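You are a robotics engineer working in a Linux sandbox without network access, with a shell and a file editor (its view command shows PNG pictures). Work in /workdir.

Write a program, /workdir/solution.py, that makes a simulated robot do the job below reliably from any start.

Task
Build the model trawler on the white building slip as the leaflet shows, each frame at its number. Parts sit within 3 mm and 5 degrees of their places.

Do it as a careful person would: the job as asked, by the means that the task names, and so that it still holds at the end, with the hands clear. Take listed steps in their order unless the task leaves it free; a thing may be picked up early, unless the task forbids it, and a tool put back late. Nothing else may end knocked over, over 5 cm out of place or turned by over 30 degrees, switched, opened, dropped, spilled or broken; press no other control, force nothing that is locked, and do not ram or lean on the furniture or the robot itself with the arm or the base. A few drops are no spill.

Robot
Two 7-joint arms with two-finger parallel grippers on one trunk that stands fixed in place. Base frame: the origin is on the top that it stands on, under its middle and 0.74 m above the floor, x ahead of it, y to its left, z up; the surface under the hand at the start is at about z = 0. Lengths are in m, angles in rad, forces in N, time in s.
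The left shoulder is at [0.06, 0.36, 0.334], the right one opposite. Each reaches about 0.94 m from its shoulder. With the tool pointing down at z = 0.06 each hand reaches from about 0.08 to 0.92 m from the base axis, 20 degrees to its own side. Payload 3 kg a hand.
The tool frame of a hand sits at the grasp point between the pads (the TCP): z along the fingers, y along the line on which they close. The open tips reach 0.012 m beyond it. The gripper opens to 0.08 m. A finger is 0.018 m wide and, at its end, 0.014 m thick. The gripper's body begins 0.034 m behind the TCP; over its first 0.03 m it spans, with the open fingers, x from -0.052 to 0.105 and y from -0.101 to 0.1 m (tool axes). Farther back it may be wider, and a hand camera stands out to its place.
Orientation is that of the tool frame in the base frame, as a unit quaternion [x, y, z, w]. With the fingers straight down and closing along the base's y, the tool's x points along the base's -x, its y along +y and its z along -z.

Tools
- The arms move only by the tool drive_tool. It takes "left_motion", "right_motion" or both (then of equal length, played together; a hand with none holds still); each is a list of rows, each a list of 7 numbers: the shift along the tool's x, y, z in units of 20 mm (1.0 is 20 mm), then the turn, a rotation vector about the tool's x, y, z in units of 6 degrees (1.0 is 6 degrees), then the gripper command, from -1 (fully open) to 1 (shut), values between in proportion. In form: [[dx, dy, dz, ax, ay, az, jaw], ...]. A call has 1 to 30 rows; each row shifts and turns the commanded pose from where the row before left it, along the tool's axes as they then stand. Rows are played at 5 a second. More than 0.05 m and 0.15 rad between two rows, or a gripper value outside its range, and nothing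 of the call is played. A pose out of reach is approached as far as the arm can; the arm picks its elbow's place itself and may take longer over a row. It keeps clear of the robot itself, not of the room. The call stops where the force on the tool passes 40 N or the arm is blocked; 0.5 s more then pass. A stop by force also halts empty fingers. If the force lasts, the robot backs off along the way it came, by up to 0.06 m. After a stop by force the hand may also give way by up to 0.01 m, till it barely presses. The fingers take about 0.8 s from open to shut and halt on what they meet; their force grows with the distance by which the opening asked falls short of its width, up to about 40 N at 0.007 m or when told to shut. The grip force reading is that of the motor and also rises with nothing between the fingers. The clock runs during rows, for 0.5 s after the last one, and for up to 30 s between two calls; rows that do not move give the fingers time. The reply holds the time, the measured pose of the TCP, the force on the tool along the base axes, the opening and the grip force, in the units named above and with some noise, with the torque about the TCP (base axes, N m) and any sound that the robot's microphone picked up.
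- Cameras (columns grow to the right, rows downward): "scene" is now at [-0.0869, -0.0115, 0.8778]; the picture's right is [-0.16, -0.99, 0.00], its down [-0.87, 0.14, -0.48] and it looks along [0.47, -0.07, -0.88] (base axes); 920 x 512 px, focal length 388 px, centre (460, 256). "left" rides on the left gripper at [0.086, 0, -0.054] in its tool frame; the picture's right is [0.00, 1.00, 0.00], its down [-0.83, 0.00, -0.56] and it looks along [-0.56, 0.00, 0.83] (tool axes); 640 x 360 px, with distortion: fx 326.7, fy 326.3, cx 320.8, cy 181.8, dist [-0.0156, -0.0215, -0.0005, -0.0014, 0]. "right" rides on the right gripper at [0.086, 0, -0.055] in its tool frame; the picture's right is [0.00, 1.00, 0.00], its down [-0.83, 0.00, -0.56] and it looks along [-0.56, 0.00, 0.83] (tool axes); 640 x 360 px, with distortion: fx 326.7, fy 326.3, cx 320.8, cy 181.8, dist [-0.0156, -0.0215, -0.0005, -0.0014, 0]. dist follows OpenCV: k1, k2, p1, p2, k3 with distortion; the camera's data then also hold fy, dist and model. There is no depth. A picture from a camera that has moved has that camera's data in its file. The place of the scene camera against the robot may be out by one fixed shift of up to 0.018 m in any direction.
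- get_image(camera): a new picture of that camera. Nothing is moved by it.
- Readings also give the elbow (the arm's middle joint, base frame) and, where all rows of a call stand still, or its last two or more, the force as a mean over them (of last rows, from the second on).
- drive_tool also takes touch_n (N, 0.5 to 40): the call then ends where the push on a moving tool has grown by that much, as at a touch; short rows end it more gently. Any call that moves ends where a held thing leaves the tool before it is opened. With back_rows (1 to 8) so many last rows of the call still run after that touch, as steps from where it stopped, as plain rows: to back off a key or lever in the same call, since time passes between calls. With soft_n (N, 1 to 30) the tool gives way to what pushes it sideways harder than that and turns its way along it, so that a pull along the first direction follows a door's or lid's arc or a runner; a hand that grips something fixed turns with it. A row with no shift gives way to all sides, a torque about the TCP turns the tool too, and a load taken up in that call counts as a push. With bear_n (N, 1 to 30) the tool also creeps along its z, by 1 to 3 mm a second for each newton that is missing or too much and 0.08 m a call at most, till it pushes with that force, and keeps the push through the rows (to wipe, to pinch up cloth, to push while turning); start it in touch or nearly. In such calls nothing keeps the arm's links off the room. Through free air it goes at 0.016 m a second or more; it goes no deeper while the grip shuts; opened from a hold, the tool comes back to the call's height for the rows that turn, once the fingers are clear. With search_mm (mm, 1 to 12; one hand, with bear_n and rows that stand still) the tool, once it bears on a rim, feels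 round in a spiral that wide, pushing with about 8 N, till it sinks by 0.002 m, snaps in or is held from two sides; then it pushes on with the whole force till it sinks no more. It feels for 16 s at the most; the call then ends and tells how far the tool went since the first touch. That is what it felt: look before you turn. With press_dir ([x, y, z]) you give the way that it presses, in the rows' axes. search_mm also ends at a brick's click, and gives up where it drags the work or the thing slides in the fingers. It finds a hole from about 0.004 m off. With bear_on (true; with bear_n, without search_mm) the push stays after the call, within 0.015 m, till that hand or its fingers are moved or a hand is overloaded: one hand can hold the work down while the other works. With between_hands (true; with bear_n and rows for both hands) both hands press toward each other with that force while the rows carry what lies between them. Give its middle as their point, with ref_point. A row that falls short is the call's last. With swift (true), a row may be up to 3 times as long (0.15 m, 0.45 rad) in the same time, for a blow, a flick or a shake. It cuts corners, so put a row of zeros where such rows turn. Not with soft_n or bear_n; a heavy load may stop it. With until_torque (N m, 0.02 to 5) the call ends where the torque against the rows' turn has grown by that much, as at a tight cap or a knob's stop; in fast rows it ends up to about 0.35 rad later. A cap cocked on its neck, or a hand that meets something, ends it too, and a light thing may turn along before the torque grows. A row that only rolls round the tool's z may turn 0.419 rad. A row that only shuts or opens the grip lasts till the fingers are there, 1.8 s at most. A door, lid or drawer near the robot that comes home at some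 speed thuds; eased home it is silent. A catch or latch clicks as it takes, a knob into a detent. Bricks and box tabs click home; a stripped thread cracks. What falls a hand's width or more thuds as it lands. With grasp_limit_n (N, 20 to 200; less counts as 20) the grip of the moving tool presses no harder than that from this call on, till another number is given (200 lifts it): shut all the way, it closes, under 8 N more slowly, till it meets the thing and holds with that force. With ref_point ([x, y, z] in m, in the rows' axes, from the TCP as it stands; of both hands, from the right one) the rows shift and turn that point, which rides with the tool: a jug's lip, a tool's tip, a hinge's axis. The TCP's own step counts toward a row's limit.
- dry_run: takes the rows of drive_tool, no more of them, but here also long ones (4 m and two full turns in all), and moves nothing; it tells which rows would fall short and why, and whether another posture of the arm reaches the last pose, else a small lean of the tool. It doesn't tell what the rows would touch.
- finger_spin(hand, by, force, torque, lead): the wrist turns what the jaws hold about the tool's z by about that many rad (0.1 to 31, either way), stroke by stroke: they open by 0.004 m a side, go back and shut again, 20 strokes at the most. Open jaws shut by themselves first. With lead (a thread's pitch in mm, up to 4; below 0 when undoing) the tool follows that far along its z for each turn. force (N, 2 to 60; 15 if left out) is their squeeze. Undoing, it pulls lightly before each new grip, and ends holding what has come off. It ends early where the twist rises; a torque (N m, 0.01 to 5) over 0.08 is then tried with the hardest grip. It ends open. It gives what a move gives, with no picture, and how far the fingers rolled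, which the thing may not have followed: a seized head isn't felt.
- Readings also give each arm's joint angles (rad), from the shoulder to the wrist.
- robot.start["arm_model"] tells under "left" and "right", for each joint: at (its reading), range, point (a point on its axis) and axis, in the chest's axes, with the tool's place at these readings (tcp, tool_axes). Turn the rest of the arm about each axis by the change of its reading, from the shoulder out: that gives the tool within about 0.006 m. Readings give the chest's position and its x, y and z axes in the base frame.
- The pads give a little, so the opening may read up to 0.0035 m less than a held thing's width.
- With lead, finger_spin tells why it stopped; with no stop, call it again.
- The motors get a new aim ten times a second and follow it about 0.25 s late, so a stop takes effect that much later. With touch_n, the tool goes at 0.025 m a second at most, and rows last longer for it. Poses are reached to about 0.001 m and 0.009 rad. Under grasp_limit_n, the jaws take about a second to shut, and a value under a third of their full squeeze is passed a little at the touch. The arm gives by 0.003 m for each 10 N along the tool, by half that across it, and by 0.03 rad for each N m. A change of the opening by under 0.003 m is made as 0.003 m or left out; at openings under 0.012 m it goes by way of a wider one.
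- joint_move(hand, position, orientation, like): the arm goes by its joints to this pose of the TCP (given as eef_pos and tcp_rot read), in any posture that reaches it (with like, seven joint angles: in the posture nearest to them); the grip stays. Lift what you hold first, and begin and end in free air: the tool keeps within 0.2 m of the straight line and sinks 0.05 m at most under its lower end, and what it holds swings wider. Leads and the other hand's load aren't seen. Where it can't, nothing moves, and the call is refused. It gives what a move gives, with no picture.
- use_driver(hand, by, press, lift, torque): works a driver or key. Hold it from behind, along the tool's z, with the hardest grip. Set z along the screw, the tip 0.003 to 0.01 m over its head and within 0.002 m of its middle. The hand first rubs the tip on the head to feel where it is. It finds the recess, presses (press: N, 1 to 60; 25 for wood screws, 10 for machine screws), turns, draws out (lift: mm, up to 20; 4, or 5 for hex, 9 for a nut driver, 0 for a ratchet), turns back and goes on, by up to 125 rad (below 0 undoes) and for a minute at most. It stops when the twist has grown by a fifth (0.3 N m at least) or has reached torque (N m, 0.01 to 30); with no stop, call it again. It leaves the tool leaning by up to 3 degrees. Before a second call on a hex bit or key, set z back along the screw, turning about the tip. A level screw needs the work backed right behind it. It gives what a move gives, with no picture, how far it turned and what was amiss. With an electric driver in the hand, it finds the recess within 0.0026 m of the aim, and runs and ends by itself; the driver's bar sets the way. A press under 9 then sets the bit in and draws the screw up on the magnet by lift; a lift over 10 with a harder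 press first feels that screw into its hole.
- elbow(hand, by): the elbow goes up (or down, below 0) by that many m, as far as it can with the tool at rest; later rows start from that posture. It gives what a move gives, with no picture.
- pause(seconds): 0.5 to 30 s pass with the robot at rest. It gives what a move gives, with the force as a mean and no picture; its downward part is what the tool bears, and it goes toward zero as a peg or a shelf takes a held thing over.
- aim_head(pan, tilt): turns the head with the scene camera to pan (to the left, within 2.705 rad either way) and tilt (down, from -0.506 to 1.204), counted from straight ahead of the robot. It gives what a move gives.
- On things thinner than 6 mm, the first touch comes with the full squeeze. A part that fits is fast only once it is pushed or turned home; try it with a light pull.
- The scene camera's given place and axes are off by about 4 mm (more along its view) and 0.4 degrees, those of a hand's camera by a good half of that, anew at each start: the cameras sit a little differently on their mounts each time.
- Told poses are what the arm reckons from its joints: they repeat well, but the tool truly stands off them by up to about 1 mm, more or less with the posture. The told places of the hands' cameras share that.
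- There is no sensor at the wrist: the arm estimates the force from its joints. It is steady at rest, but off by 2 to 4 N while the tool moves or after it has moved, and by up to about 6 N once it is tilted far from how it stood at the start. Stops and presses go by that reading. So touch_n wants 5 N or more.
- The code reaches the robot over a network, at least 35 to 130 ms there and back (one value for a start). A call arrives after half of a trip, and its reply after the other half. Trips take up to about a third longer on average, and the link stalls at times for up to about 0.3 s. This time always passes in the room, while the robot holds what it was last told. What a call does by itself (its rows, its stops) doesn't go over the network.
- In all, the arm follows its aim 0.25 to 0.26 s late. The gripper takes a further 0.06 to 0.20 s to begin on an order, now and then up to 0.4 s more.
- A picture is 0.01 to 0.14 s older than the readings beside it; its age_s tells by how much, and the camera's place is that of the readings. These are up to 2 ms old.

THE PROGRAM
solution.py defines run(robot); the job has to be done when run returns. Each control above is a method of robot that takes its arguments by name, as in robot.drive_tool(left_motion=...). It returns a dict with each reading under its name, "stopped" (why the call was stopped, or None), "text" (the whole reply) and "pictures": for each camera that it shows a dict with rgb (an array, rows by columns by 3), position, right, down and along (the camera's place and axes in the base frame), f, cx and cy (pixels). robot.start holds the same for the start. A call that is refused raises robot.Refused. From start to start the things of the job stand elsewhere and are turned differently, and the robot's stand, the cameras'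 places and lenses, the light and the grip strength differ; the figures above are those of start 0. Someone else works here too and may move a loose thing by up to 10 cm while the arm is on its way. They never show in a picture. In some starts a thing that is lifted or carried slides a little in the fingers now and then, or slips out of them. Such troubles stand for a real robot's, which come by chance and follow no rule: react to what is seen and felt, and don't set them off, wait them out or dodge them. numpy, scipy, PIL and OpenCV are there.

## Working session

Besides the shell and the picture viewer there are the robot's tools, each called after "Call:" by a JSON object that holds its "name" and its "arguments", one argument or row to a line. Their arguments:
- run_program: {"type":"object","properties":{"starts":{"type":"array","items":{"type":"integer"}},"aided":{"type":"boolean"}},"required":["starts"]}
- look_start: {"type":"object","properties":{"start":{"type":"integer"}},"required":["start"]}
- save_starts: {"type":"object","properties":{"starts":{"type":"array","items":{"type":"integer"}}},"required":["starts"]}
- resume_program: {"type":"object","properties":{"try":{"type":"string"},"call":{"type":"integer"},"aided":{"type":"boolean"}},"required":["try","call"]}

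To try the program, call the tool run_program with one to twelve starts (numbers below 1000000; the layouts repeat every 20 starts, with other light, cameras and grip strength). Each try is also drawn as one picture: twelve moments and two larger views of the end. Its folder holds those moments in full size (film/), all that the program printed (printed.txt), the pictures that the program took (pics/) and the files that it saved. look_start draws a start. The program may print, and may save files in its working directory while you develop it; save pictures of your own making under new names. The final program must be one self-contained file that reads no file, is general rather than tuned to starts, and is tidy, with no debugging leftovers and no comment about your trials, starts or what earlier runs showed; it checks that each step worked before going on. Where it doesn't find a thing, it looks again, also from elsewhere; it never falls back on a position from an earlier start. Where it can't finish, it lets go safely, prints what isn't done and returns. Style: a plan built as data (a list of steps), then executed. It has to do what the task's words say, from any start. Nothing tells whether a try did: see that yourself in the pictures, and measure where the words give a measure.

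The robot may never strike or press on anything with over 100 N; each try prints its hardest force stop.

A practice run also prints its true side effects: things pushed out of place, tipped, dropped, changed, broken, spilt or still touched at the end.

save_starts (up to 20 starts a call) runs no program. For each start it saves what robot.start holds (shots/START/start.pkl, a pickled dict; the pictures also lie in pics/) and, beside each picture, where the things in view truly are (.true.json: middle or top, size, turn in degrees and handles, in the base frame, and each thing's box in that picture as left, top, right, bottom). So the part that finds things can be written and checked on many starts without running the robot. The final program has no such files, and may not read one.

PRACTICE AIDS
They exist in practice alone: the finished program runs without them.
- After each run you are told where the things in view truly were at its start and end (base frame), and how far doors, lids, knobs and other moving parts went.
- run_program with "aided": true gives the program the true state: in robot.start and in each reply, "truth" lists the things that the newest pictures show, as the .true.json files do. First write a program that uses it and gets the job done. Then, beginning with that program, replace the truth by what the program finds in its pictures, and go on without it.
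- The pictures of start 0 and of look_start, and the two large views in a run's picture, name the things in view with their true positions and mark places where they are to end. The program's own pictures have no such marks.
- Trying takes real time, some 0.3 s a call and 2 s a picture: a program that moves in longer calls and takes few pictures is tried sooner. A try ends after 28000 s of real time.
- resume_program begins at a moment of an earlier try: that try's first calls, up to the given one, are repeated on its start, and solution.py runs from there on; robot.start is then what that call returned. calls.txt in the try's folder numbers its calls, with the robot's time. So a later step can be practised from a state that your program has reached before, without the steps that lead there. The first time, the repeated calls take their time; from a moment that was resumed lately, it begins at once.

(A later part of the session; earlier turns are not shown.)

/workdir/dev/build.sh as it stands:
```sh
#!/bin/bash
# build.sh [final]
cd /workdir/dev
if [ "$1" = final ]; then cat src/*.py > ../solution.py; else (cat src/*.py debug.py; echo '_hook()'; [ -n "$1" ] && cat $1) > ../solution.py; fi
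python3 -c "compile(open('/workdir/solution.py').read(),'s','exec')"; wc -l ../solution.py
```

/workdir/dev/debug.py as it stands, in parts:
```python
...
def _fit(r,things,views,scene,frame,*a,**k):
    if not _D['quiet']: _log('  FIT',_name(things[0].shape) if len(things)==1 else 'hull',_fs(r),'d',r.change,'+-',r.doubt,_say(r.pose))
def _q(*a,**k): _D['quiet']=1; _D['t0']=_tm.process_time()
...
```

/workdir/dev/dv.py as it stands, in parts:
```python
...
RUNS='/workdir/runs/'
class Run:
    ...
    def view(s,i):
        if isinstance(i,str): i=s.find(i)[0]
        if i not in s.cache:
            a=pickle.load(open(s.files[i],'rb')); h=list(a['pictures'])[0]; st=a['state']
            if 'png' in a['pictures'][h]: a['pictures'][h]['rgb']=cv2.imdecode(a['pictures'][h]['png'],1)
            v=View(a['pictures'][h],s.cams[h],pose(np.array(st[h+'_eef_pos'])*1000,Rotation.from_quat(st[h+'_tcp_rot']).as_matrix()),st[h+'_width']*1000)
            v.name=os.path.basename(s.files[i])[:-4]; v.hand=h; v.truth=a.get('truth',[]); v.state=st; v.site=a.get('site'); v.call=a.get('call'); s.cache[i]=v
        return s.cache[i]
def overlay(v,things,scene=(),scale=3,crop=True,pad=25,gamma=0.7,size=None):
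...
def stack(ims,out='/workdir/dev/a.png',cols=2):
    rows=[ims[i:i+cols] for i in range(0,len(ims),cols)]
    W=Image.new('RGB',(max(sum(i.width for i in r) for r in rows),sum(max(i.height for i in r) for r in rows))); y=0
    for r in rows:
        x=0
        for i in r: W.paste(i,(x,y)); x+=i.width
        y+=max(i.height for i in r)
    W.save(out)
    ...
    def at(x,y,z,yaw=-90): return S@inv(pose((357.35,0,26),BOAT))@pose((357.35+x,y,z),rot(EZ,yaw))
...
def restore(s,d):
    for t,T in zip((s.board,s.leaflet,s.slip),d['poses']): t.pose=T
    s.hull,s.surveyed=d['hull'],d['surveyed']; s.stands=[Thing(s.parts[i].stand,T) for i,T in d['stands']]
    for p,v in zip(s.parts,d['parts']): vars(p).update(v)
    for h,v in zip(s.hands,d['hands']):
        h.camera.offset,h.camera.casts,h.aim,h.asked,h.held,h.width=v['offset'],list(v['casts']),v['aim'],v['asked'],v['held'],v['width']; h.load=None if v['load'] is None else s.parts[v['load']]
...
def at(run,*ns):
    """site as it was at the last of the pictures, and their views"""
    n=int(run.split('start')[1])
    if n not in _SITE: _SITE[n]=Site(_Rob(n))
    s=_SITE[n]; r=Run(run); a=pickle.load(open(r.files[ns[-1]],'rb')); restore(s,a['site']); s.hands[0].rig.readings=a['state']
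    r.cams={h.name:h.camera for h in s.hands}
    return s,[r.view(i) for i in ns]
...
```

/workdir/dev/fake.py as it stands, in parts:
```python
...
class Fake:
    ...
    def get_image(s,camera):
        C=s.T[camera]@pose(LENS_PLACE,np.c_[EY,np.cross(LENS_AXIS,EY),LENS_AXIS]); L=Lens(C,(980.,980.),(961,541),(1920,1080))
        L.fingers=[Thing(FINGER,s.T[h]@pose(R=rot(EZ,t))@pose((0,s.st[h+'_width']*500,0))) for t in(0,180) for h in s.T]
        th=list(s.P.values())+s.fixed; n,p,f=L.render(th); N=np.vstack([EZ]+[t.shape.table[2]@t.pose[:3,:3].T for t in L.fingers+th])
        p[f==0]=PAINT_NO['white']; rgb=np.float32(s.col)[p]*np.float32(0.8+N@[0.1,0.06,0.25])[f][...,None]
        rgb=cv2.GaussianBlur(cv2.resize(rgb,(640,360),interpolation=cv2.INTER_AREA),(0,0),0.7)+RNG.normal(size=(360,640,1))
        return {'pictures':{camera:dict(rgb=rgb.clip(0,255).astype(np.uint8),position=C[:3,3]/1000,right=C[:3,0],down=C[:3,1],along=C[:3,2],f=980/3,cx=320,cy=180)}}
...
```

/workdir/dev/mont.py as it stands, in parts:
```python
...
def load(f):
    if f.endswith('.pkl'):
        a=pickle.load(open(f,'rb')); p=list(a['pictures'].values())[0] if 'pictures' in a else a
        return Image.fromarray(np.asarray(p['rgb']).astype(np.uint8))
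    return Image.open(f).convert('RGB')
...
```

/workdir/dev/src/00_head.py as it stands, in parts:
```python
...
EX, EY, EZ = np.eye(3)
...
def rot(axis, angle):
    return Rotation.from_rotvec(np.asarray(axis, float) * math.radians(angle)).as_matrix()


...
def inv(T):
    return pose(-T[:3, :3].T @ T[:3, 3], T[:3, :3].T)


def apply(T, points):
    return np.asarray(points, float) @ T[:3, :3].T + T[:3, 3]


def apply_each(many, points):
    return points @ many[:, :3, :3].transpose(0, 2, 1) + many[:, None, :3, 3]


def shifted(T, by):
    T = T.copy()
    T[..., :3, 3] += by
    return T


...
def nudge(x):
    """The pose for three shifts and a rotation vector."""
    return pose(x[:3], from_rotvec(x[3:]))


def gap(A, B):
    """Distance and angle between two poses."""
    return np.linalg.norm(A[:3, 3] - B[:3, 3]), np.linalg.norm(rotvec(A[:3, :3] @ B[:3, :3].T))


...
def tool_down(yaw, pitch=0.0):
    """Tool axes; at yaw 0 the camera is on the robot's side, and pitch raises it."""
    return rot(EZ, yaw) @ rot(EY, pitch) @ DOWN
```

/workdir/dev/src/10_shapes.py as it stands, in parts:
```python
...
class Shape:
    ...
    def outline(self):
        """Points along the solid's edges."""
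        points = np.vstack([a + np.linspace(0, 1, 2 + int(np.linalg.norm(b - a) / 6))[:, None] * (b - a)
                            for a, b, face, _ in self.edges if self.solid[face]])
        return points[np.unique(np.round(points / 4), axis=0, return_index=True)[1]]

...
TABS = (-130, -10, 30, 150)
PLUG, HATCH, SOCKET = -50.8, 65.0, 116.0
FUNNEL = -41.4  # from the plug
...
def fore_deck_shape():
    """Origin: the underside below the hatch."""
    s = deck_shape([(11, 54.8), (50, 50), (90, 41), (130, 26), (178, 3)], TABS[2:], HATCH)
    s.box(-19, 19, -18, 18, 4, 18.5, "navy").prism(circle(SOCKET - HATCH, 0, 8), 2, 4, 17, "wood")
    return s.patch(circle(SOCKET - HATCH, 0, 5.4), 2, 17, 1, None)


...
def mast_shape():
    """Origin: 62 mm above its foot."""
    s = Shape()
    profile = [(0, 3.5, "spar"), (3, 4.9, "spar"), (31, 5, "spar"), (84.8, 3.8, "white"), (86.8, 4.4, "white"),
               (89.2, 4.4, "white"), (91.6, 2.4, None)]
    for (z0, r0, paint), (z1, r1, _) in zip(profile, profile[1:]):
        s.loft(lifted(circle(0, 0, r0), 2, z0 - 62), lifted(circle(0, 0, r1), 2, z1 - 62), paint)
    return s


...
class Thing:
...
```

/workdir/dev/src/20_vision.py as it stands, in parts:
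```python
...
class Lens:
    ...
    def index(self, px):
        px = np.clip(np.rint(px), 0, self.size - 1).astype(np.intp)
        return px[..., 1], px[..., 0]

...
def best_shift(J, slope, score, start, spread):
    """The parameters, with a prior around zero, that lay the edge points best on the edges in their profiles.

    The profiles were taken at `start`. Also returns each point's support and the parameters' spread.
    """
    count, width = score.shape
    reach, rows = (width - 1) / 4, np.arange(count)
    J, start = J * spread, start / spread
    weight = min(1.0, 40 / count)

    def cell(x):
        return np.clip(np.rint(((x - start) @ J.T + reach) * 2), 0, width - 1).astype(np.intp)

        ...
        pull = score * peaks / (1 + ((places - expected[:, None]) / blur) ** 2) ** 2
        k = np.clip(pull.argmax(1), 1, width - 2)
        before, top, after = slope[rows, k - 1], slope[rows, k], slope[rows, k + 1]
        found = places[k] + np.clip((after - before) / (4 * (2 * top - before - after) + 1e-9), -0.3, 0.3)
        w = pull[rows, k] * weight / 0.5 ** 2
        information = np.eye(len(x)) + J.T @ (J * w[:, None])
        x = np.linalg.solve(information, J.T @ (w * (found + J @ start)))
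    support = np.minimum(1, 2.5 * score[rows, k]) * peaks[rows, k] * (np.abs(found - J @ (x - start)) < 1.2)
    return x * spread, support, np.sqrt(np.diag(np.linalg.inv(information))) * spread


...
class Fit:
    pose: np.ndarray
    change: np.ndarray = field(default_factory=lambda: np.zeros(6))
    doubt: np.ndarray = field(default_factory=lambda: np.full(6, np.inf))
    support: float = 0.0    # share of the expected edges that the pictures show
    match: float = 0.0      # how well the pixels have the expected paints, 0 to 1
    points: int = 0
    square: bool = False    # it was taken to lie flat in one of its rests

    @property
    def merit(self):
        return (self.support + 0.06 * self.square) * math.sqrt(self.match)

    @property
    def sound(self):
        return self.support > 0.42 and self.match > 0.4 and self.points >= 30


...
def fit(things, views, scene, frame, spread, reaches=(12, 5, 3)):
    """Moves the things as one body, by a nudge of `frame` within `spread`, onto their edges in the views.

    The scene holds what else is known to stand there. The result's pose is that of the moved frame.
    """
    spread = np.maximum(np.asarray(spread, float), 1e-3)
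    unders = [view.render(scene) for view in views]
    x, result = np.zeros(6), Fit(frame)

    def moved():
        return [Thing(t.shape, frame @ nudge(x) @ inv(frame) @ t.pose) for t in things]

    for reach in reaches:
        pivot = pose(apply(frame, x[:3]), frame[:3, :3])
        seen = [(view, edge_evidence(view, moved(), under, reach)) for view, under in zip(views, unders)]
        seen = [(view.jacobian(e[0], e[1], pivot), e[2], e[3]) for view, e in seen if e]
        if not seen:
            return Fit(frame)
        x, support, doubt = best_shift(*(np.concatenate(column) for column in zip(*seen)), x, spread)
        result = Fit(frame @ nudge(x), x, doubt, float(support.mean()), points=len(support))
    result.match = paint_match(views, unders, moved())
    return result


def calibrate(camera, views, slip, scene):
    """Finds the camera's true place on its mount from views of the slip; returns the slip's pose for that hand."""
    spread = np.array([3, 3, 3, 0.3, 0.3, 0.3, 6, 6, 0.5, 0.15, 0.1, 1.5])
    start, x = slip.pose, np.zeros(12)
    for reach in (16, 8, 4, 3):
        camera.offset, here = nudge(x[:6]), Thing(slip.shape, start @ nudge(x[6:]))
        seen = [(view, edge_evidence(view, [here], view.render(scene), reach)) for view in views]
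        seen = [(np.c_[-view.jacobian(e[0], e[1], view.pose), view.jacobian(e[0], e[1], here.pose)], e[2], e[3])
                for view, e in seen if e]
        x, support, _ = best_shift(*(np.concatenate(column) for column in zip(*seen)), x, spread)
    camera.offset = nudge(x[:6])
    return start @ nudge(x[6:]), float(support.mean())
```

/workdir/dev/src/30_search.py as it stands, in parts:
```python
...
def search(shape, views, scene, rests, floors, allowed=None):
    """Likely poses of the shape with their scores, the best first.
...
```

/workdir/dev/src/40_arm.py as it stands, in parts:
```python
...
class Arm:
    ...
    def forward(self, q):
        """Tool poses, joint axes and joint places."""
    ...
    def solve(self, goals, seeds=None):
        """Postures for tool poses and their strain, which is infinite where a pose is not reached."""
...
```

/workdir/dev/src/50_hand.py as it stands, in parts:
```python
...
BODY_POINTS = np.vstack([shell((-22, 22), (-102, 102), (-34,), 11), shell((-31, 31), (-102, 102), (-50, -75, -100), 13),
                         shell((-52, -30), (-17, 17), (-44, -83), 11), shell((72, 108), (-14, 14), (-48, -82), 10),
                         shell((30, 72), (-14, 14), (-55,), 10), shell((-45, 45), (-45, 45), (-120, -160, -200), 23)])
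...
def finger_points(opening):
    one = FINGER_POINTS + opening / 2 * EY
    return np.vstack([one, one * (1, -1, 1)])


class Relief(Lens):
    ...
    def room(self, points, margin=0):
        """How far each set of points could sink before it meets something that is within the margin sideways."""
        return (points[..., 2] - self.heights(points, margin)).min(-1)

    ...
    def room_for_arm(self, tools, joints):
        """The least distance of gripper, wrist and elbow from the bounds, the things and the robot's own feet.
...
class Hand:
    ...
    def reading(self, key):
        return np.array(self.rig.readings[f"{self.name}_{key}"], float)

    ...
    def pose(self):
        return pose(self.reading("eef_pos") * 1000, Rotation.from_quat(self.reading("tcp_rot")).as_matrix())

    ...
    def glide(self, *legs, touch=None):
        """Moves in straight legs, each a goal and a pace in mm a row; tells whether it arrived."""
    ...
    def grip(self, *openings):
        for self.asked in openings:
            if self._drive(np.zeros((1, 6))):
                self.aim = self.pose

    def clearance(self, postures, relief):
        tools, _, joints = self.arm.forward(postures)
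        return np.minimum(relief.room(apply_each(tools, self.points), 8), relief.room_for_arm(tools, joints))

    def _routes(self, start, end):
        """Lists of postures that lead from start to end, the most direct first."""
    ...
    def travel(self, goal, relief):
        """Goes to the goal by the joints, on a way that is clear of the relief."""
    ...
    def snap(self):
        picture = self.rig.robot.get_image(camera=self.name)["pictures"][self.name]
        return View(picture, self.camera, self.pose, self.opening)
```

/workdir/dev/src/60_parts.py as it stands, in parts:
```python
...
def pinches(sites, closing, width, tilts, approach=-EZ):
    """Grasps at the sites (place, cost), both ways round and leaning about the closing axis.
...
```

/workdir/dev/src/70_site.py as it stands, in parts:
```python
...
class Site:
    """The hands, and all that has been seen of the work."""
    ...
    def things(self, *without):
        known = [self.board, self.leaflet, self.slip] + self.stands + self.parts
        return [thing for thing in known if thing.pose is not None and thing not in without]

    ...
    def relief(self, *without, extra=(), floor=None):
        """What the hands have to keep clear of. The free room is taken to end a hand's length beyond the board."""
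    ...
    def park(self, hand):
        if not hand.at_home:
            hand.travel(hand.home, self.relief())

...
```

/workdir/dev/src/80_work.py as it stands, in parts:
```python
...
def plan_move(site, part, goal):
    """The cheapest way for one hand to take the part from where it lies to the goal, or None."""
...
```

View /workdir/dev/a.png

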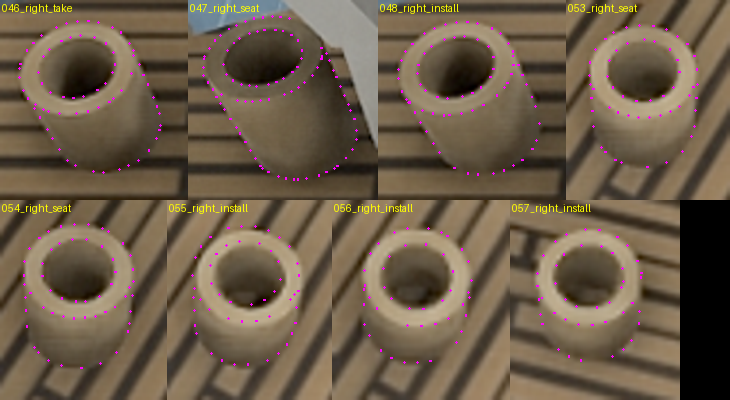

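```bash
cd /workdir/dev; export OMP_NUM_THREADS=1; python3 - <<'E'
s=open('src/10_shapes.py').read()
s=s.replace("-50.8, 65.0, 116.0","-50.8, 65.0, 113.3").replace('2, 4, 17, "wood")','2, 4, 20, "wood")').replace("5.4), 2, 17, 1","5.4), 2, 20, 1")
a=s.index("    profile = [(0, 3.5"); b=s.index("    for (z0, r0, paint)")
s=s[:a]+'''    profile = [(-0.5, 4, "spar"), (15.5, 4, "spar"), (16, 5, "spar"), (52, 5, "spar"), (84.5, 3.5, "white"),
               (85, 4.3, "white"), (89, 4.3, "white"), (91.5, 2.2, None)]
'''+s[b:]
s=s.replace("np.unique(np.round(points / 4)","np.unique(np.floor(points / 3.9)")
open('src/10_shapes.py','w').write(s)
E
grep -E "IDENT keel" ../runs/011_start*/log.txt | cut -c1-210;  awk '/seat the frame 7/,/seat the port/' ../runs/011_start5/log.txt | grep -E "PLAN|IDENT|SNAP 5[456]|FIT" | cut -c1-200 | head -32;  grep "IDENT frame 7" ../runs/011_start5/log.txt | head -1
```

```text
../runs/011_start1/log.txt:#29 t41 IDENT keel 3.1s s0.78 m0.93 n1333 [268.8   0.3  70. ] yaw -90.1 tilt 0.1 | s0.73 m0.92 n1332 [268.8 -19.8  70.1] yaw 89.9 tilt 0.1 | s0.10 m0.27 n885 [487.8  86.   12. ] yaw 1
../runs/011_start13/log.txt:#28 t41 IDENT keel 3.0s s0.71 m0.93 n1342 [ 268.8 -100.1   70.1] yaw -90.0 tilt 0.1 | s0.72 m0.93 n1323 [ 268.8 -100.1   70.1] yaw -90.0 tilt 0.1 | s0.71 m0.93 n1341 [ 268.8 -100.2  
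../runs/011_start16/log.txt:#29 t42 IDENT keel 3.1s s0.67 m0.92 n1367 [268.6  29.9  70. ] yaw 90.0 tilt 0.0 | s0.66 m0.92 n1372 [268.6  30.   70. ] yaw 90.1 tilt 0.0 | s0.68 m0.93 n1346 [268.6  50.1  69.7] yaw 
../runs/011_start5/log.txt:#29 t45 IDENT keel 3.6s s0.71 m0.93 n1386 [269.1 100.   70.3] yaw -90.2 tilt 0.1 | s0.68 m0.92 n1394 [269.   80.1  70.2] yaw 89.8 tilt 0.1 | s0.67 m0.92 n1396 [269.   80.   70.2] yaw 
#143 t268 PLAN frame 7 [500.5 167.2  16.9] yaw -53.4 tilt 72.7 None
#149 t277 IDENT frame 7 0.9s s0.51 m0.93 n31 [343.  173.5  38.2] yaw 55.1 tilt 90.0 | s0.43 m0.84 n12 [337.4 163.1  24. ] yaw 40.6 tilt 90.0 | s0.55 m0.83 n32 [347.7 178.   43.5] yaw 55.7 tilt 58.0
#153 t283 IDENT frame 7 0.9s s0.43 m0.82 n55 [384.9  89.2  35.5] yaw 70.1 tilt 77.5 | s0.45 m0.71 n28 [360.3  72.1  24.7] yaw -19.7 tilt 75.8 | s0.38 m0.79 n17 [383.8  62.5  39.8] yaw -39.1 tilt 77.7
#157 t289 IDENT frame 7 0.9s s0.48 m0.78 n23 [342.6  59.8  15.8] yaw 2.1 tilt 66.0 | s0.29 m0.45 n17 [363.2  62.6  24. ] yaw 160.2 tilt 90.0 | s0.19 m0.45 n25 [352.6 119.1  28. ] yaw -18.6 tilt 90.0
#161 t298 IDENT frame 7 0.9s s0.59 m0.68 n30 [347.1 134.3  28. ] yaw 151.4 tilt 90.0 | s0.48 m0.77 n47 [341.7  73.6  38. ] yaw 53.4 tilt 90.0 | s0.54 m0.70 n35 [350.7 128.4  31.5] yaw -64.1 tilt 85.8
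#161 t298 PLAN frame 7 [347.1 134.3  28. ] yaw 151.4 tilt 90.0 None
#165 t306 IDENT frame 7 0.9s s0.46 m0.65 n20 [354.6  63.8  21.3] yaw -90.8 tilt 72.5 | s0.37 m0.40 n56 [366.4  33.4  28.1] yaw 54.5 tilt 90.0 | s0.32 m0.40 n142 [375.9  97.   38. ] yaw 80.0 tilt 90.0
#169 t315 IDENT frame 7 0.9s s0.42 m0.78 n59 [372.4  68.9  41.2] yaw -144.9 tilt 77.6 | s0.42 m0.75 n67 [352.   69.7  48.3] yaw -99.3 tilt 81.4 | s0.32 m0.71 n60 [378.3  22.7  37.1] yaw 141.6 tilt 73.
#169 t315 PLAN frame 7 [372.4  68.9  41.2] yaw -144.9 tilt 77.6 None
#173 t324 IDENT frame 7 1.0s s0.36 m0.76 n90 [342.4 104.4  45.8] yaw -61.0 tilt 90.0 | s0.36 m0.77 n53 [347.3  93.3  30.4] yaw 35.4 tilt 86.4 | s0.30 m0.76 n90 [342.3  69.2  43.3] yaw 100.5 tilt 84.0
#177 t331 IDENT frame 7 1.1s s0.35 m0.79 n93 [341.3 107.3  38. ] yaw 123.5 tilt 90.0 | s0.31 m0.76 n70 [335.5 140.6  37.9] yaw 30.7 tilt 90.0 | s0.30 m0.27 n107 [351.8 112.7  38. ] yaw -91.5 tilt 90.0
#181 t338 IDENT frame 7 1.1s s0.51 m0.44 n88 [419.4 360.   60.1] yaw -1.6 tilt 0.1 | s0.60 m0.39 n79 [412.2 369.6  48. ] yaw -1.9 tilt 7.0 | s0.47 m0.44 n93 [419.4 360.   60.1] yaw -1.8 tilt 0.1
#185 t346 IDENT frame 7 0.8s s0.60 m0.64 n204 [417.4 359.8  60. ] yaw 179.9 tilt 0.1 | s0.61 m0.64 n207 [417.4 359.9  60. ] yaw -0.2 tilt 0.1 | s0.61 m0.63 n206 [417.4 359.9  60. ] yaw -0.2 tilt 0.1
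#185 t346 PLAN frame 7 [417.4 359.8  60. ] yaw 179.9 tilt 0.1 left cost 1.39 at [  0. -17.  -5.] x [-0.  1.  0.] z [ 0.  0. -1.] twin -1.0 open 30.0 20.0
#190 t358 SNAP 54 left take  TRUE frame 7 d[-2.4  0.2 -0. ] yaw 0.0 tilt 0 TRUE keel d[ 1.5 -0.2  0.4] yaw -90.0 tilt 0
#190 t358   FIT frame 7 s0.60 m0.89 n157 d [0.36 0.29 0.07 0.01 0.02 0.49] +- [0.11 0.3  0.3  0.3  0.24 0.32] [419.8 360.1  37.1] yaw 0.5 tilt 0.0
#196 t367 SNAP 55 left seat  TRUE frame 7 d[ 5.6  1.9 -3.9] yaw -90.0 tilt 14 TRUE keel d[ 4.5 -0.2  0.4] yaw -90.0 tilt 2
#196 t367   FIT frame 7 s0.78 m0.80 n148 d [-0.72 -0.21  0.31  0.01 -2.02  0.05] +- [0.64 0.07 0.39 0.23 0.52 0.14] [375.1 -30.2 146.7] yaw 179.8 tilt 2.2
#196 t367   FIT hull s0.58 m0.82 n700 d [ 0.26  0.78  0.23 -2.47 -0.    0.01] +- [0.22 0.39 0.24 0.38 0.09 0.09] [358.   99.5  26.1] yaw -90.0 tilt 2.6
#215 t412 SNAP 56 left seat  TRUE frame 7 d[ 2.1  2.7 -1.3] yaw -90.0 tilt 4 TRUE keel d[-0.5  0.   0.4] yaw -90.0 tilt 4
#215 t412   FIT frame 7 s0.80 m0.92 n121 d [ 2.2  -0.15 -3.23 -0.1  -5.1  -0.05] +- [0.48 0.08 0.29 0.22 0.4  0.14] [375.6 -30.9 156.9] yaw -179.9 tilt 2.7
#215 t412   FIT hull s0.61 m0.82 n700 d [-0.12 -0.    0.2   4.97 -0.02  0.07] +- [0.18 0.4  0.25 0.4  0.09 0.09] [357.2  99.9  26. ] yaw -90.0 tilt 2.4
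#235 t451   FIT hull s0.56 m0.79 n700 d [ 0.17  0.57  0.33 -1.4  -0.05  0.12] +- [0.16 0.42 0.22 0.44 0.09 0.09] [357.8  99.6  26.2] yaw -89.9 tilt 1.5
#235 t451   FIT frame 7 s0.72 m0.78 n148 d [-0.15 -0.34  1.09  0.24 -1.32  1.02] +- [0.9  0.1  0.9  0.26 0.87 0.2 ] [358.7 -28.7  64.4] yaw 1.0 tilt 1.3
#29 t45 IDENT frame 7 1.3s s0.56 m0.73 n72 [500.5 167.2  16.9] yaw -53.4 tilt 72.7 | s0.56 m0.40 n80 [418.7 360.   59.9] yaw 179.9 tilt 0.0 | s0.48 m0.39 n76 [418.6 360.   60. ] yaw -0.2 tilt 0.0
```

```bash
cd /workdir/dev; grep -E "^#(18[5-9]|19[0-7]) " ../runs/011_start5/log.txt | grep -v -E "FIT|IDENT" | cut -c1-200; sed -n '186,196p' ../runs/011_start5/calls.txt | cut -c1-250; python3 - <<'E'
from dv import *
r=Run('011_start5')
for i in (33,34,40,50,53,54,55,56,57):
    print(i,[(t['name'],t['centre'],t['yaw']) for t in r.view(i).truth if 'slip' in t['name'] or 'board' in t['name']])
E
```

```text
#185 t346 SNAP 53 right examine  TRUE frame 7 d[-1.6 -1.8 13.9] yaw 90.0 tilt 0 TRUE keel d[ 1.5 -0.2  0.4] yaw -90.0 tilt 0
#185 t346 PLAN frame 7 [417.4 359.8  60. ] yaw 179.9 tilt 0.1 left cost 1.39 at [  0. -17.  -5.] x [-0.  1.  0.] z [ 0.  0. -1.] twin -1.0 open 30.0 20.0
#186 t350   j r [378.8 -14.  404.7] err [ 0.3 -0.6 -0.4] [ 0.2 -0.  -0.2] F [ 1.4  0.8 -0.3] w79.4 
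#187 t352   j r [ 330.  -350.   639.1] err [-0.1 -0.4  0.5] [-0.1  0.1 -0.1] F [-0.4 -1.4 -0.6] w79.4 
#188 t357   j l [417.4 376.8  95. ] err [-0.2  0.2 -0. ] [ 0.1 -0.  -0.1] F [1.6 1.6 1. ] w19.7 
#189 t358   grip (np.float64(30.0),) 29.8 0.0 F [1.7 1.7 1. ]
#190 t358 SNAP 54 left take  TRUE frame 7 d[-2.4  0.2 -0. ] yaw 0.0 tilt 0 TRUE keel d[ 1.5 -0.2  0.4] yaw -90.0 tilt 0
#191 t361   dT l [417.6 377.1  55.1] err [ 0.5 -0.  -0.1] [ 0.1 -0.2 -0.1] F [-1.4  0.3  1.6] w29.8 
#192 t362   grip (0,) 3.4 26.7 F [-0.5 -0.1  1.4]
#193 t363   d l [417.6 377.1  75.1] err [-0.3  0.5 -0.2] [ 0.1 -0.  -0.1] F [-2.   1.5 -2. ] w3.4 
#194 t365   j l [395.5 173.3 150.8] err [ 0.2 -0.2  0.5] [-0.1  0.  -0.3] F [ 0.3  1.4 -0.8] w4.1 
#195 t367   j l [374.1 -30.3 147. ] err [ 0.3  0.3 -0. ] [ 0.1 -0.3  0.1] F [-0.9  1.1  0. ] w4.1 
#196 t367 SNAP 55 left seat  TRUE frame 7 d[ 5.6  1.9 -3.9] yaw -90.0 tilt 14 TRUE keel d[ 4.5 -0.2  0.4] yaw -90.0 tilt 2
#196 t367 CHECK_HOLD False
#197 t369   d l [379.5 -30.5 128.2] err [1.1 0.7 2.6] [ 0.  -0.  -0.2] F [-0.5  2.5  7. ] w4.1 
186 350.1 s joint_move
187 352.2 s joint_move
188 357.1 s joint_move
189 358.2 s drive_tool
190 358.3 s get_image
191 361.0 s drive_tool
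192 362.0 s drive_tool
193 363.2 s drive_tool
194 365.1 s joint_move
195 367.2 s joint_move
196 367.4 s get_image
33 [('building slip', [0.357, 0.1, 0.023], -90.0), ('trawler kit board', [0.357, 0.09, 0.025], -90.0)]
34 [('building slip', [0.357, 0.1, 0.023], -90.0), ('trawler kit board', [0.357, 0.09, 0.025], -90.0)]
40 [('building slip', [0.357, 0.1, 0.023], -90.0), ('trawler kit board', [0.357, 0.09, 0.025], -90.0)]
50 [('building slip', [0.357, 0.1, 0.023], -90.0)]
53 [('building slip', [0.357, 0.1, 0.023], -90.0), ('trawler kit board', [0.357, 0.09, 0.025], -90.0)]
54 [('building slip', [0.357, 0.1, 0.023], -90.0), ('trawler kit board', [0.357, 0.09, 0.025], -90.0)]
55 [('building slip', [0.359, 0.099, 0.023], -90.0), ('trawler kit board', [0.359, 0.089, 0.025], -90.0)]
56 [('building slip', [0.359, 0.099, 0.023], -90.0), ('trawler kit board', [0.359, 0.089, 0.025], -90.0)]
57 [('building slip', [0.359, 0.099, 0.023], -90.0), ('trawler kit board', [0.359, 0.089, 0.025], -90.0)]
```

```bash
cd /workdir/dev; export OMP_NUM_THREADS=1; tail -12 ../runs/011_start5/log.txt | cut -c1-200 | head -6; tail -11 ../runs/011_start13/log.txt | cut -c1-200 | head -5; grep -E "stringer" -B9 ../runs/009_start5/printed.txt | grep -E "travel|grip" | cut -c1-120 | head -8
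cat > w3.py <<'E'
from dv import *
run=sys.argv[1]; r=Run(run); s,(v,)=at(run,len(r.files)-1)
restore(s,pickle.load(open(sorted(glob.glob(RUNS+run+'/state_*'))[-1],'rb')))
p=next(p for p in s.parts if not p.placed); m=plan_move(s,p,s.hull@p.seat); h=m.hand
tool=p.pose@m.grasp.tool; goal=shifted(tool,40*EZ); relief=s.relief()
start, ((end,), (strain,)) = h.reading("joint angles"), h.arm.solve(goal)
print(start,h.pose[:3,3],end,goal[:3,3],strain,h.clearance(np.array([start,end]),relief),relief.bounds)
for k,route in enumerate(h._routes(start,end)):
    legs = np.vstack([np.linspace(a, b, 3 + int(np.abs(b - a).max() / 0.03)) for a, b in zip([start] + route, route)])
    tools,_,j=h.arm.forward(legs)
    a=relief.room(apply_each(tools,h.points),8); b=relief.room_for_arm(tools,j)
    if k<8: print(k,len(route),a.min().round(),tools[a.argmin(),:3,3].round(),b.min().round(),tools[b.argmin(),:3,3].round(),j[b.argmin(),3].round())
E
python3 w3.py 011_start13
```

```text
#253 t483   j l [330.  350.  639.1] err [0.4 0.7 0.1] [-0.2 -0.  -0.2] F [0.2 0.3 0. ] w20.9 
#254 t484   j r [ 379.8 -350.4  638.8] err [-0.3 -0.4 -0.1] [-0.   0.  -0.1] F [-1.3 -1.1 -0.2] w79.4 
#255 t486   j r [323.9 -42.5 355.4] err [0.3 0.1 0.1] [-0.2  0.1 -0.1] F [ 0.8 -2.6  0.4] w79.4 
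#256 t489   j r [268.  265.3  72. ] err [-0.4  0.6 -0.5] [-0.2 -0.1 -0. ] F [ 0.4 -1.1  0.8] w79.4 
#256 t489 !!TROUBLE joint_move was refused: it found no way there; nothing moved
#256 t489 PLAN starboard stringer [217.7 225.3  20. ] yaw -90.4 tilt 0.0 right cost 2.75 at [-40.   0.  12.] x [-1.  0.  0.] z [ 0.  0. -1.] twin 1.0 open 31.0 21.0
#149 t277 IS_SEATED True
#149 t277 === STEP seat the frame 7
#149 t277 PLAN frame 7 [417.7 160.1  60.1] yaw 179.6 tilt 0.1 left cost 1.44 at [ 0. 17. -5.] x [ 0. -1.  0.] z [ 0.  0. -1.] twin -1.0 open 30.0 20.0
#150 t281   j r [ 330.1 -350.   639. ] err [ 0.  -0.2  0.1] [ 0.2 -0.  -0.2] F [0.6 0.7 0.7] w20.1 
#150 t281 !!TROUBLE the left hand has no clear way
[ 0.05 -0.71 -0.01  1.9  -0.01  1.95 -1.52] [330.5 349.8 638.7] [ 0.55  0.13  0.    2.67  0.    0.34 -1.03] [417.58 143.12  95.08] 7.154394978636102e-07 [31.74 22.44] [[-400.   -710.26]
 [ 727.36  500.  ]]
0 1 -113.0 [436. 146. 120.] 8.0 [492. 177. 245.] [103. 342. 657.]
1 2 22.0 [418. 143.  95.] -8.0 [374. 246. 367.] [-74. 408. 628.]
2 3 22.0 [418. 143.  95.] 6.0 [399. 267. 438.] [-64. 394. 634.]
3 4 22.0 [418. 143.  95.] -8.0 [374. 246. 367.] [-74. 408. 628.]
4 2 -82.0 [432. 152. 151.] -10.0 [374. 246. 407.] [-78. 410. 626.]
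5 3 22.0 [418. 143.  95.] 5.0 [412. 242. 417.] [-43. 395. 642.]
6 4 22.0 [418. 143.  95.] -10.0 [374. 246. 407.] [-78. 410. 626.]
7 2 22.0 [418. 143.  95.] -24.0 [349. 236. 367.] [-90. 424. 617.]
```

```bash
cd /workdir/dev; export OMP_NUM_THREADS=1; cat > w4.py <<'E'
from dv import *
import re
for run in sys.argv[1:]:
    L=open(RUNS+run+'/log.txt').read()
    for blk in L.split('=== STEP')[1:]:
        if 'frame' not in blk[:20] or 'INSERT' not in blk or 'INSERT False' in blk: continue
        n=int(re.search(r'SNAP (\d+) \w+ seat',blk).group(1)); b=blk[re.search(r'SNAP (\d+) \w+ seat',blk).end():]
        m=re.search(r'dT \w \[(.*?)\] err \[(.*?)\]',b); goal,e=(np.array(x.split(),float) for x in m.groups())
        ms=re.search(r'dS \w \[(.*?)\]',b); fin=float(ms.group(1).split()[1]) if ms else goal[1]+e[1]
        s,(v,)=at(run,n); h=next(h for h in s.hands if h.load); p=h.load; k=s.parts[0]
        ih=fit([p],[v],s.things(p),h.pose,(2,1,2,0.3,3,0.3),(16,5,3)); dy=(apply(ih.pose@h.held,(0,0,-24))-apply(p.pose,(0,0,-24)))[1]
        blind=(s.slip.pose@p.seat)[1,3]
        a=fit([k],[v],s.things(k),s.hull,(0.7,0.7,0.7,3,0.1,0.15),(20,6,3)); c=fit([s.slip],[v],s.things(s.slip),s.slip.pose,(0.7,0.7,0.7,0.2,0.1,0.15),(8,3,3))
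        print(run,p.name,h.name[0],'BLOCK' if e[2]>10 else 'ok   ',f"cmd-blind {goal[1]-blind:5.1f} err {e[1]:5.1f} keel {(a.pose@p.seat)[1,3]-blind:5.1f} slip {(c.pose@p.seat)[1,3]-blind:5.1f} inhand {dy:5.1f} | miss(keel,inhand) {goal[1]+dy-(a.pose@p.seat)[1,3]:5.1f} final {fin-blind:5.1f}")
E
python3 w4.py 011_start1 011_start5 011_start13
```

```text
011_start1 frame 1 r BLOCK cmd-blind   0.6 err  -0.8 keel   0.6 slip  -0.0 inhand   0.8 | miss(keel,inhand)   0.8 final   0.4
011_start1 frame 2 l BLOCK cmd-blind   0.2 err  -0.3 keel   0.0 slip  -0.5 inhand  -0.3 | miss(keel,inhand)  -0.1 final   0.8
011_start1 frame 3 l ok    cmd-blind   0.6 err  -0.8 keel   0.4 slip  -0.0 inhand   0.3 | miss(keel,inhand)   0.4 final  -0.2
011_start1 frame 4 r BLOCK cmd-blind   0.9 err  -0.5 keel   0.7 slip   0.0 inhand   0.5 | miss(keel,inhand)   0.7 final  -0.5
011_start1 frame 5 r BLOCK cmd-blind  -0.0 err  -0.3 keel  -0.4 slip  -0.4 inhand   0.6 | miss(keel,inhand)   1.0 final  -1.1
011_start1 frame 6 l BLOCK cmd-blind   0.6 err  -0.4 keel   0.2 slip   0.1 inhand   0.2 | miss(keel,inhand)   0.6 final  -1.1
011_start1 frame 7 l BLOCK cmd-blind   1.4 err   0.1 keel   0.8 slip   0.5 inhand   0.6 | miss(keel,inhand)   1.1 final  -0.4
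011_start5 frame 1 r BLOCK cmd-blind  -0.4 err  -0.3 keel  -0.3 slip  -0.3 inhand  -0.4 | miss(keel,inhand)  -0.5 final  -0.3
011_start5 frame 2 l ok    cmd-blind  -0.5 err  -0.3 keel  -0.7 slip  -0.4 inhand  -0.9 | miss(keel,inhand)  -0.7 final  -0.8
011_start5 frame 3 l ok    cmd-blind  -0.5 err  -0.1 keel  -0.7 slip  -0.3 inhand  -0.6 | miss(keel,inhand)  -0.4 final  -0.6
011_start5 frame 4 r ok    cmd-blind  -0.3 err  -0.3 keel  -0.4 slip   0.3 inhand   0.0 | miss(keel,inhand)   0.2 final  -0.6
011_start5 frame 5 r ok    cmd-blind  -0.1 err   0.1 keel  -0.1 slip   0.3 inhand   0.4 | miss(keel,inhand)   0.4 final   0.0
011_start5 frame 6 r ok    cmd-blind   0.1 err  -0.3 keel  -0.2 slip   0.2 inhand  -0.1 | miss(keel,inhand)   0.2 final  -0.2
011_start13 frame 1 l ok    cmd-blind  -0.8 err  -0.5 keel  -0.8 slip  -0.4 inhand   0.3 | miss(keel,inhand)   0.3 final  -1.3
011_start13 frame 2 l ok    cmd-blind  -0.7 err   0.2 keel  -0.8 slip  -0.4 inhand   0.0 | miss(keel,inhand)   0.1 final  -0.5
011_start13 frame 3 l BLOCK cmd-blind   0.1 err   0.3 keel  -0.2 slip  -0.3 inhand   0.4 | miss(keel,inhand)   0.6 final  -0.7
011_start13 frame 4 r BLOCK cmd-blind   0.4 err   0.3 keel  -0.1 slip   0.0 inhand   0.0 | miss(keel,inhand)   0.6 final  -0.9
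011_start13 frame 5 r BLOCK cmd-blind   0.5 err   0.3 keel   0.2 slip  -0.2 inhand   0.2 | miss(keel,inhand)   0.4 final   0.2
011_start13 frame 6 r BLOCK cmd-blind   1.0 err  -0.4 keel   0.6 slip   0.2 inhand   0.1 | miss(keel,inhand)   0.6 final  -0.3
```

```bash
cd /workdir/dev; cat > x1.py <<'E'
def run(robot):
    from scipy.spatial import cKDTree
    site=Site(robot); L,R=site.hands; air=site.relief(floor=0)
    site.park(R)
    for pitch in (0,20,35):
        T=pose((430,440,60),tool_down(90,pitch)); air.bounds[1,1]=700
        L.travel(T,air); L.grip(40)
        for k in range(2):
            L.glide((shifted(T,-40*EZ),5)); L.glide((shifted(T,-56*EZ),0.6),touch=5); print('pitch',pitch,'z',L.pose[2,3].round(2),L.reading('contact_force'))
        L.glide((T,10))
    def pts(T,w): return apply(T,np.vstack([BODY_POINTS,finger_points(w)]))
    for name,g1,g2 in (('f20/45',pinches([((-9,0,-24),0)],EZ,48,[20],EX),pinches([((0,20,-2),0)],EX,4,[-45])),
                       ('f0/58',pinches([((-9,0,-24),0)],EZ,48,[0],EX),pinches([((0,20,-2),0)],EX,4,[-58])),
                       ('f20/36',pinches([((-9,0,-24),0)],EZ,48,[20],EX),pinches([((0,20,-2),0)],EX,4,[-36])),
                       ('wh',pinches([((0,0,-14),0)],EX,36,[45],EZ),pinches([((0,0,14),0)],EY,40,[45]))):
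        best=None
        for a in g1:
          for b in g2:
            d1,d2=a.tool[:3,2],b.tool[:3,2]; h=math.acos(d1@d2)/2
            gapp=cKDTree(pts(a.tool,a.width)).query(pts(b.tool,b.width+20))[0].min()
            for yaw in (0,25,-25):
              for tilt in (0,-20):
                Rm=rot(EZ,yaw)@rot(EY,tilt)@Rotation.align_vectors([(0,-math.sin(h),-math.cos(h)),(0,math.sin(h),-math.cos(h))],[d1,d2])[0].as_matrix()
                X=pose((380,0,260),Rm); c=L.arm.solve(X@a.tool)[1][0]+R.arm.solve(X@b.tool)[1][0]+R.arm.solve(X@b.tool@pose((0,0,-60)))[1][0]-min(gapp,15)/3
                if best is None or c<best[0]: best=(c,X,a,b,gapp)
        c,X,a,b,gapp=best; air=site.relief(floor=105)
        try:
            L.travel(X@a.tool,air); L.grip(a.width); R.grip(b.width+20)
            R.travel(X@b.tool@pose((0,0,-60)),air)
            ok=R.glide((X@b.tool,5),touch=7); print(name,round(c,1),'gap',round(gapp,1),ok,gap(R.pose,X@b.tool),site.hands[0].rig.readings['text'][:200].split('time_s')[0])
            R.snap(); robot.get_image(camera='scene')
            R.glide((X@b.tool@pose((0,0,-60)),10))
        except Trouble as t: print(name,c,t)
        site.park(R)
E
./build.sh x1.py
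```

```text
1738 ../solution.py
```

Call:
{"name": "run_program", "arguments": {
  "starts": [0],
  "aided": true
}}

```text
start 0: the program ran to its end; ended at 122 s after 74 calls; force stops 0; side effects: none; picture: runs/012_start0/film.png
truly, at the start (base frame, m): plywood keel middle [0.269, -0.018, 0.044], turned -90.0 degrees; hull frame middle [0.357, 0.26, 0.042], turned 0.0 degrees; hull frame middle [0.297, -0.28, 0.038], turned 0.0 degrees; hull frame middle [0.477, 0.26, 0.036], turned 0.0 degrees; hull frame middle [0.417, -0.28, 0.036], turned 0.0 degrees; hull frame middle [0.297, 0.26, 0.036], turned 0.0 degrees; hull frame middle [0.357, -0.28, 0.036], turned 0.0 degrees; hull frame middle [0.417, 0.26, 0.037], turned 0.0 degrees; brown stringer middle [0.217, 0.125, 0.02], turned -90.0 degrees; brown stringer middle [0.217, -0.145, 0.02], turned -90.0 degrees; aft deck middle [0.475, 0.09, 0.031], turned -90.0 degrees; fore deck middle [0.475, -0.109, 0.02], turned -90.0 degrees; trawler wheelhouse middle [0.554, -0.275, 0.025], turned 135.0 degrees; trawler mast middle [0.487, -0.325, 0.055], turned -90.0 degrees; leaflet middle [0.644, -0.002, 0.133], turned -89.0 degrees; building slip middle [0.357, 0.0, 0.023], turned -90.0 degrees
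truly, at the end (base frame, m): plywood keel middle [0.269, -0.018, 0.044], turned -90.0 degrees; hull frame middle [0.357, 0.26, 0.042], turned 0.0 degrees; hull frame middle [0.297, -0.28, 0.038], turned 0.0 degrees; hull frame middle [0.477, 0.26, 0.036], turned 0.0 degrees; hull frame middle [0.417, -0.28, 0.036], turned 0.0 degrees; hull frame middle [0.297, 0.26, 0.036], turned 0.0 degrees; hull frame middle [0.357, -0.28, 0.036], turned 0.0 degrees; hull frame middle [0.417, 0.26, 0.037], turned 0.0 degrees; brown stringer middle [0.217, 0.125, 0.02], turned -90.0 degrees; brown stringer middle [0.217, -0.145, 0.02], turned -90.0 degrees; aft deck middle [0.475, 0.09, 0.031], turned -90.0 degrees; fore deck middle [0.475, -0.109, 0.02], turned -90.0 degrees; trawler wheelhouse middle [0.554, -0.275, 0.025], turned 135.0 degrees; trawler mast middle [0.487, -0.325, 0.055], turned -90.0 degrees; building slip middle [0.357, 0.0, 0.023], turned -90.0 degrees; trawler kit board middle [0.357, -0.01, 0.025], turned -90.0 degrees
pitch 0 z 12.3 [ 0.3  0.7 -1.7]
pitch 0 z 12.5 [-0.1 -0.4 -4.3]
pitch 20 z 14.6 [ 0.1  1.7 -1.7]
pitch 20 z 14.7 [ 0.9 -0.2 -0.8]
pitch 35 z 15.3 [ 0.  -0.9 -3.1]
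pitch 35 z 15.3 [-0.7 -1.9 -2.5]
f20/45 1.0 gap 0.9 True (np.float64(0.8983926017132937), np.float64(0.3445552758841641)) 
f0/58 0.2 gap 2.1 False (np.float64(3.438525996433187), np.float64(0.2577247728507688)) 
f20/36 0.7 gap 1.7 True (np.float64(0.5638937745304206), np.float64(0.30716761219507427)) 
wh -3.4 gap 16.2 True (np.float64(0.47590819416374297), np.float64(0.2511465629453415))
```

```bash
cd /workdir/dev; export OMP_NUM_THREADS=1; python3 - <<'E'
s=open('src/20_vision.py').read()
s=s.replace("""    The profiles were taken at `start`. Also returns each point's support and the parameters' spread.
""","""    The profiles were taken at `start`. Also returns the share of the points that found an edge,
    in which those count more that tell more about the parameters.
""")
s=s.replace("""    return x * spread, support, np.sqrt(np.diag(np.linalg.inv(information))) * spread
""","""    leverage = (J @ np.linalg.inv(np.eye(len(x)) + J.T @ J) * J).sum(1)
    return x * spread, float(np.average(support, weights=leverage + leverage.mean() / 2))
""")
s=s.replace("    doubt: np.ndarray = field(default_factory=lambda: np.full(6, np.inf))\n","")
s=s.replace("x, support, doubt = best_shift","x, support = best_shift").replace("Fit(frame @ nudge(x), x, doubt, float(support.mean()), points=len(support))","Fit(frame @ nudge(x), x, support, points=sum(len(J) for J, _, _ in seen))")
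s=s.replace("x, support, _ = best_shift","x, support = best_shift").replace("nudge(x[6:]), float(support.mean())","nudge(x[6:]), support")
open('src/20_vision.py','w').write(s)
s=open('debug.py').read().replace(",'+-',r.doubt",""); open('debug.py','w').write(s)
E
cat > w5.py <<'E'
from dv import *
ims=[]
for run,n in (('011_start1',17),('011_start1',26),('011_start1',35),('011_start13',26),('011_start5',20),('011_start5',55),('011_start5',56),('011_start1',38)):
    s,(v,)=at(run,n); h=next(h for h in s.hands if h.load); p=h.load
    r=fit([p],[v],s.things(p),h.pose,(0.3,1,0.3,0.3,0.3,0.3),(8,5,3)); print(run,n,p.name,round(r.support,2),round(r.match,2),r.change)
    ims.append(overlay(v,[Thing(p.shape,r.pose@h.held)],crop=(295,20,347,345),scale=2.8))
stack(ims,cols=8)
E
python3 w5.py
```

```text
011_start1 17 frame 1 0.8 0.96 [-0.2   0.84 -0.43  0.01  0.1  -0.16]
011_start1 26 frame 4 0.81 0.98 [-0.    0.51 -0.39  0.    0.05 -0.13]
011_start1 35 frame 7 0.75 0.93 [-0.14  0.48 -0.36 -0.05  0.12  0.12]
011_start13 26 frame 4 0.59 0.93 [ 0.15 -0.06 -0.1  -0.26 -0.01 -0.22]
011_start5 20 frame 2 0.67 0.95 [-0.16 -0.92 -0.27 -0.1   0.16 -0.27]
011_start5 55 frame 7 0.58 0.77 [-0.03 -0.16  0.04  0.02 -0.02 -0.02]
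011_start5 56 frame 7 0.63 0.9 [-0.03 -0.23 -0.13 -0.13  0.    0.05]
011_start1 38 port stringer 0.72 0.94 [ 0.48 -0.06  0.05  0.01  0.    0.3 ]
```

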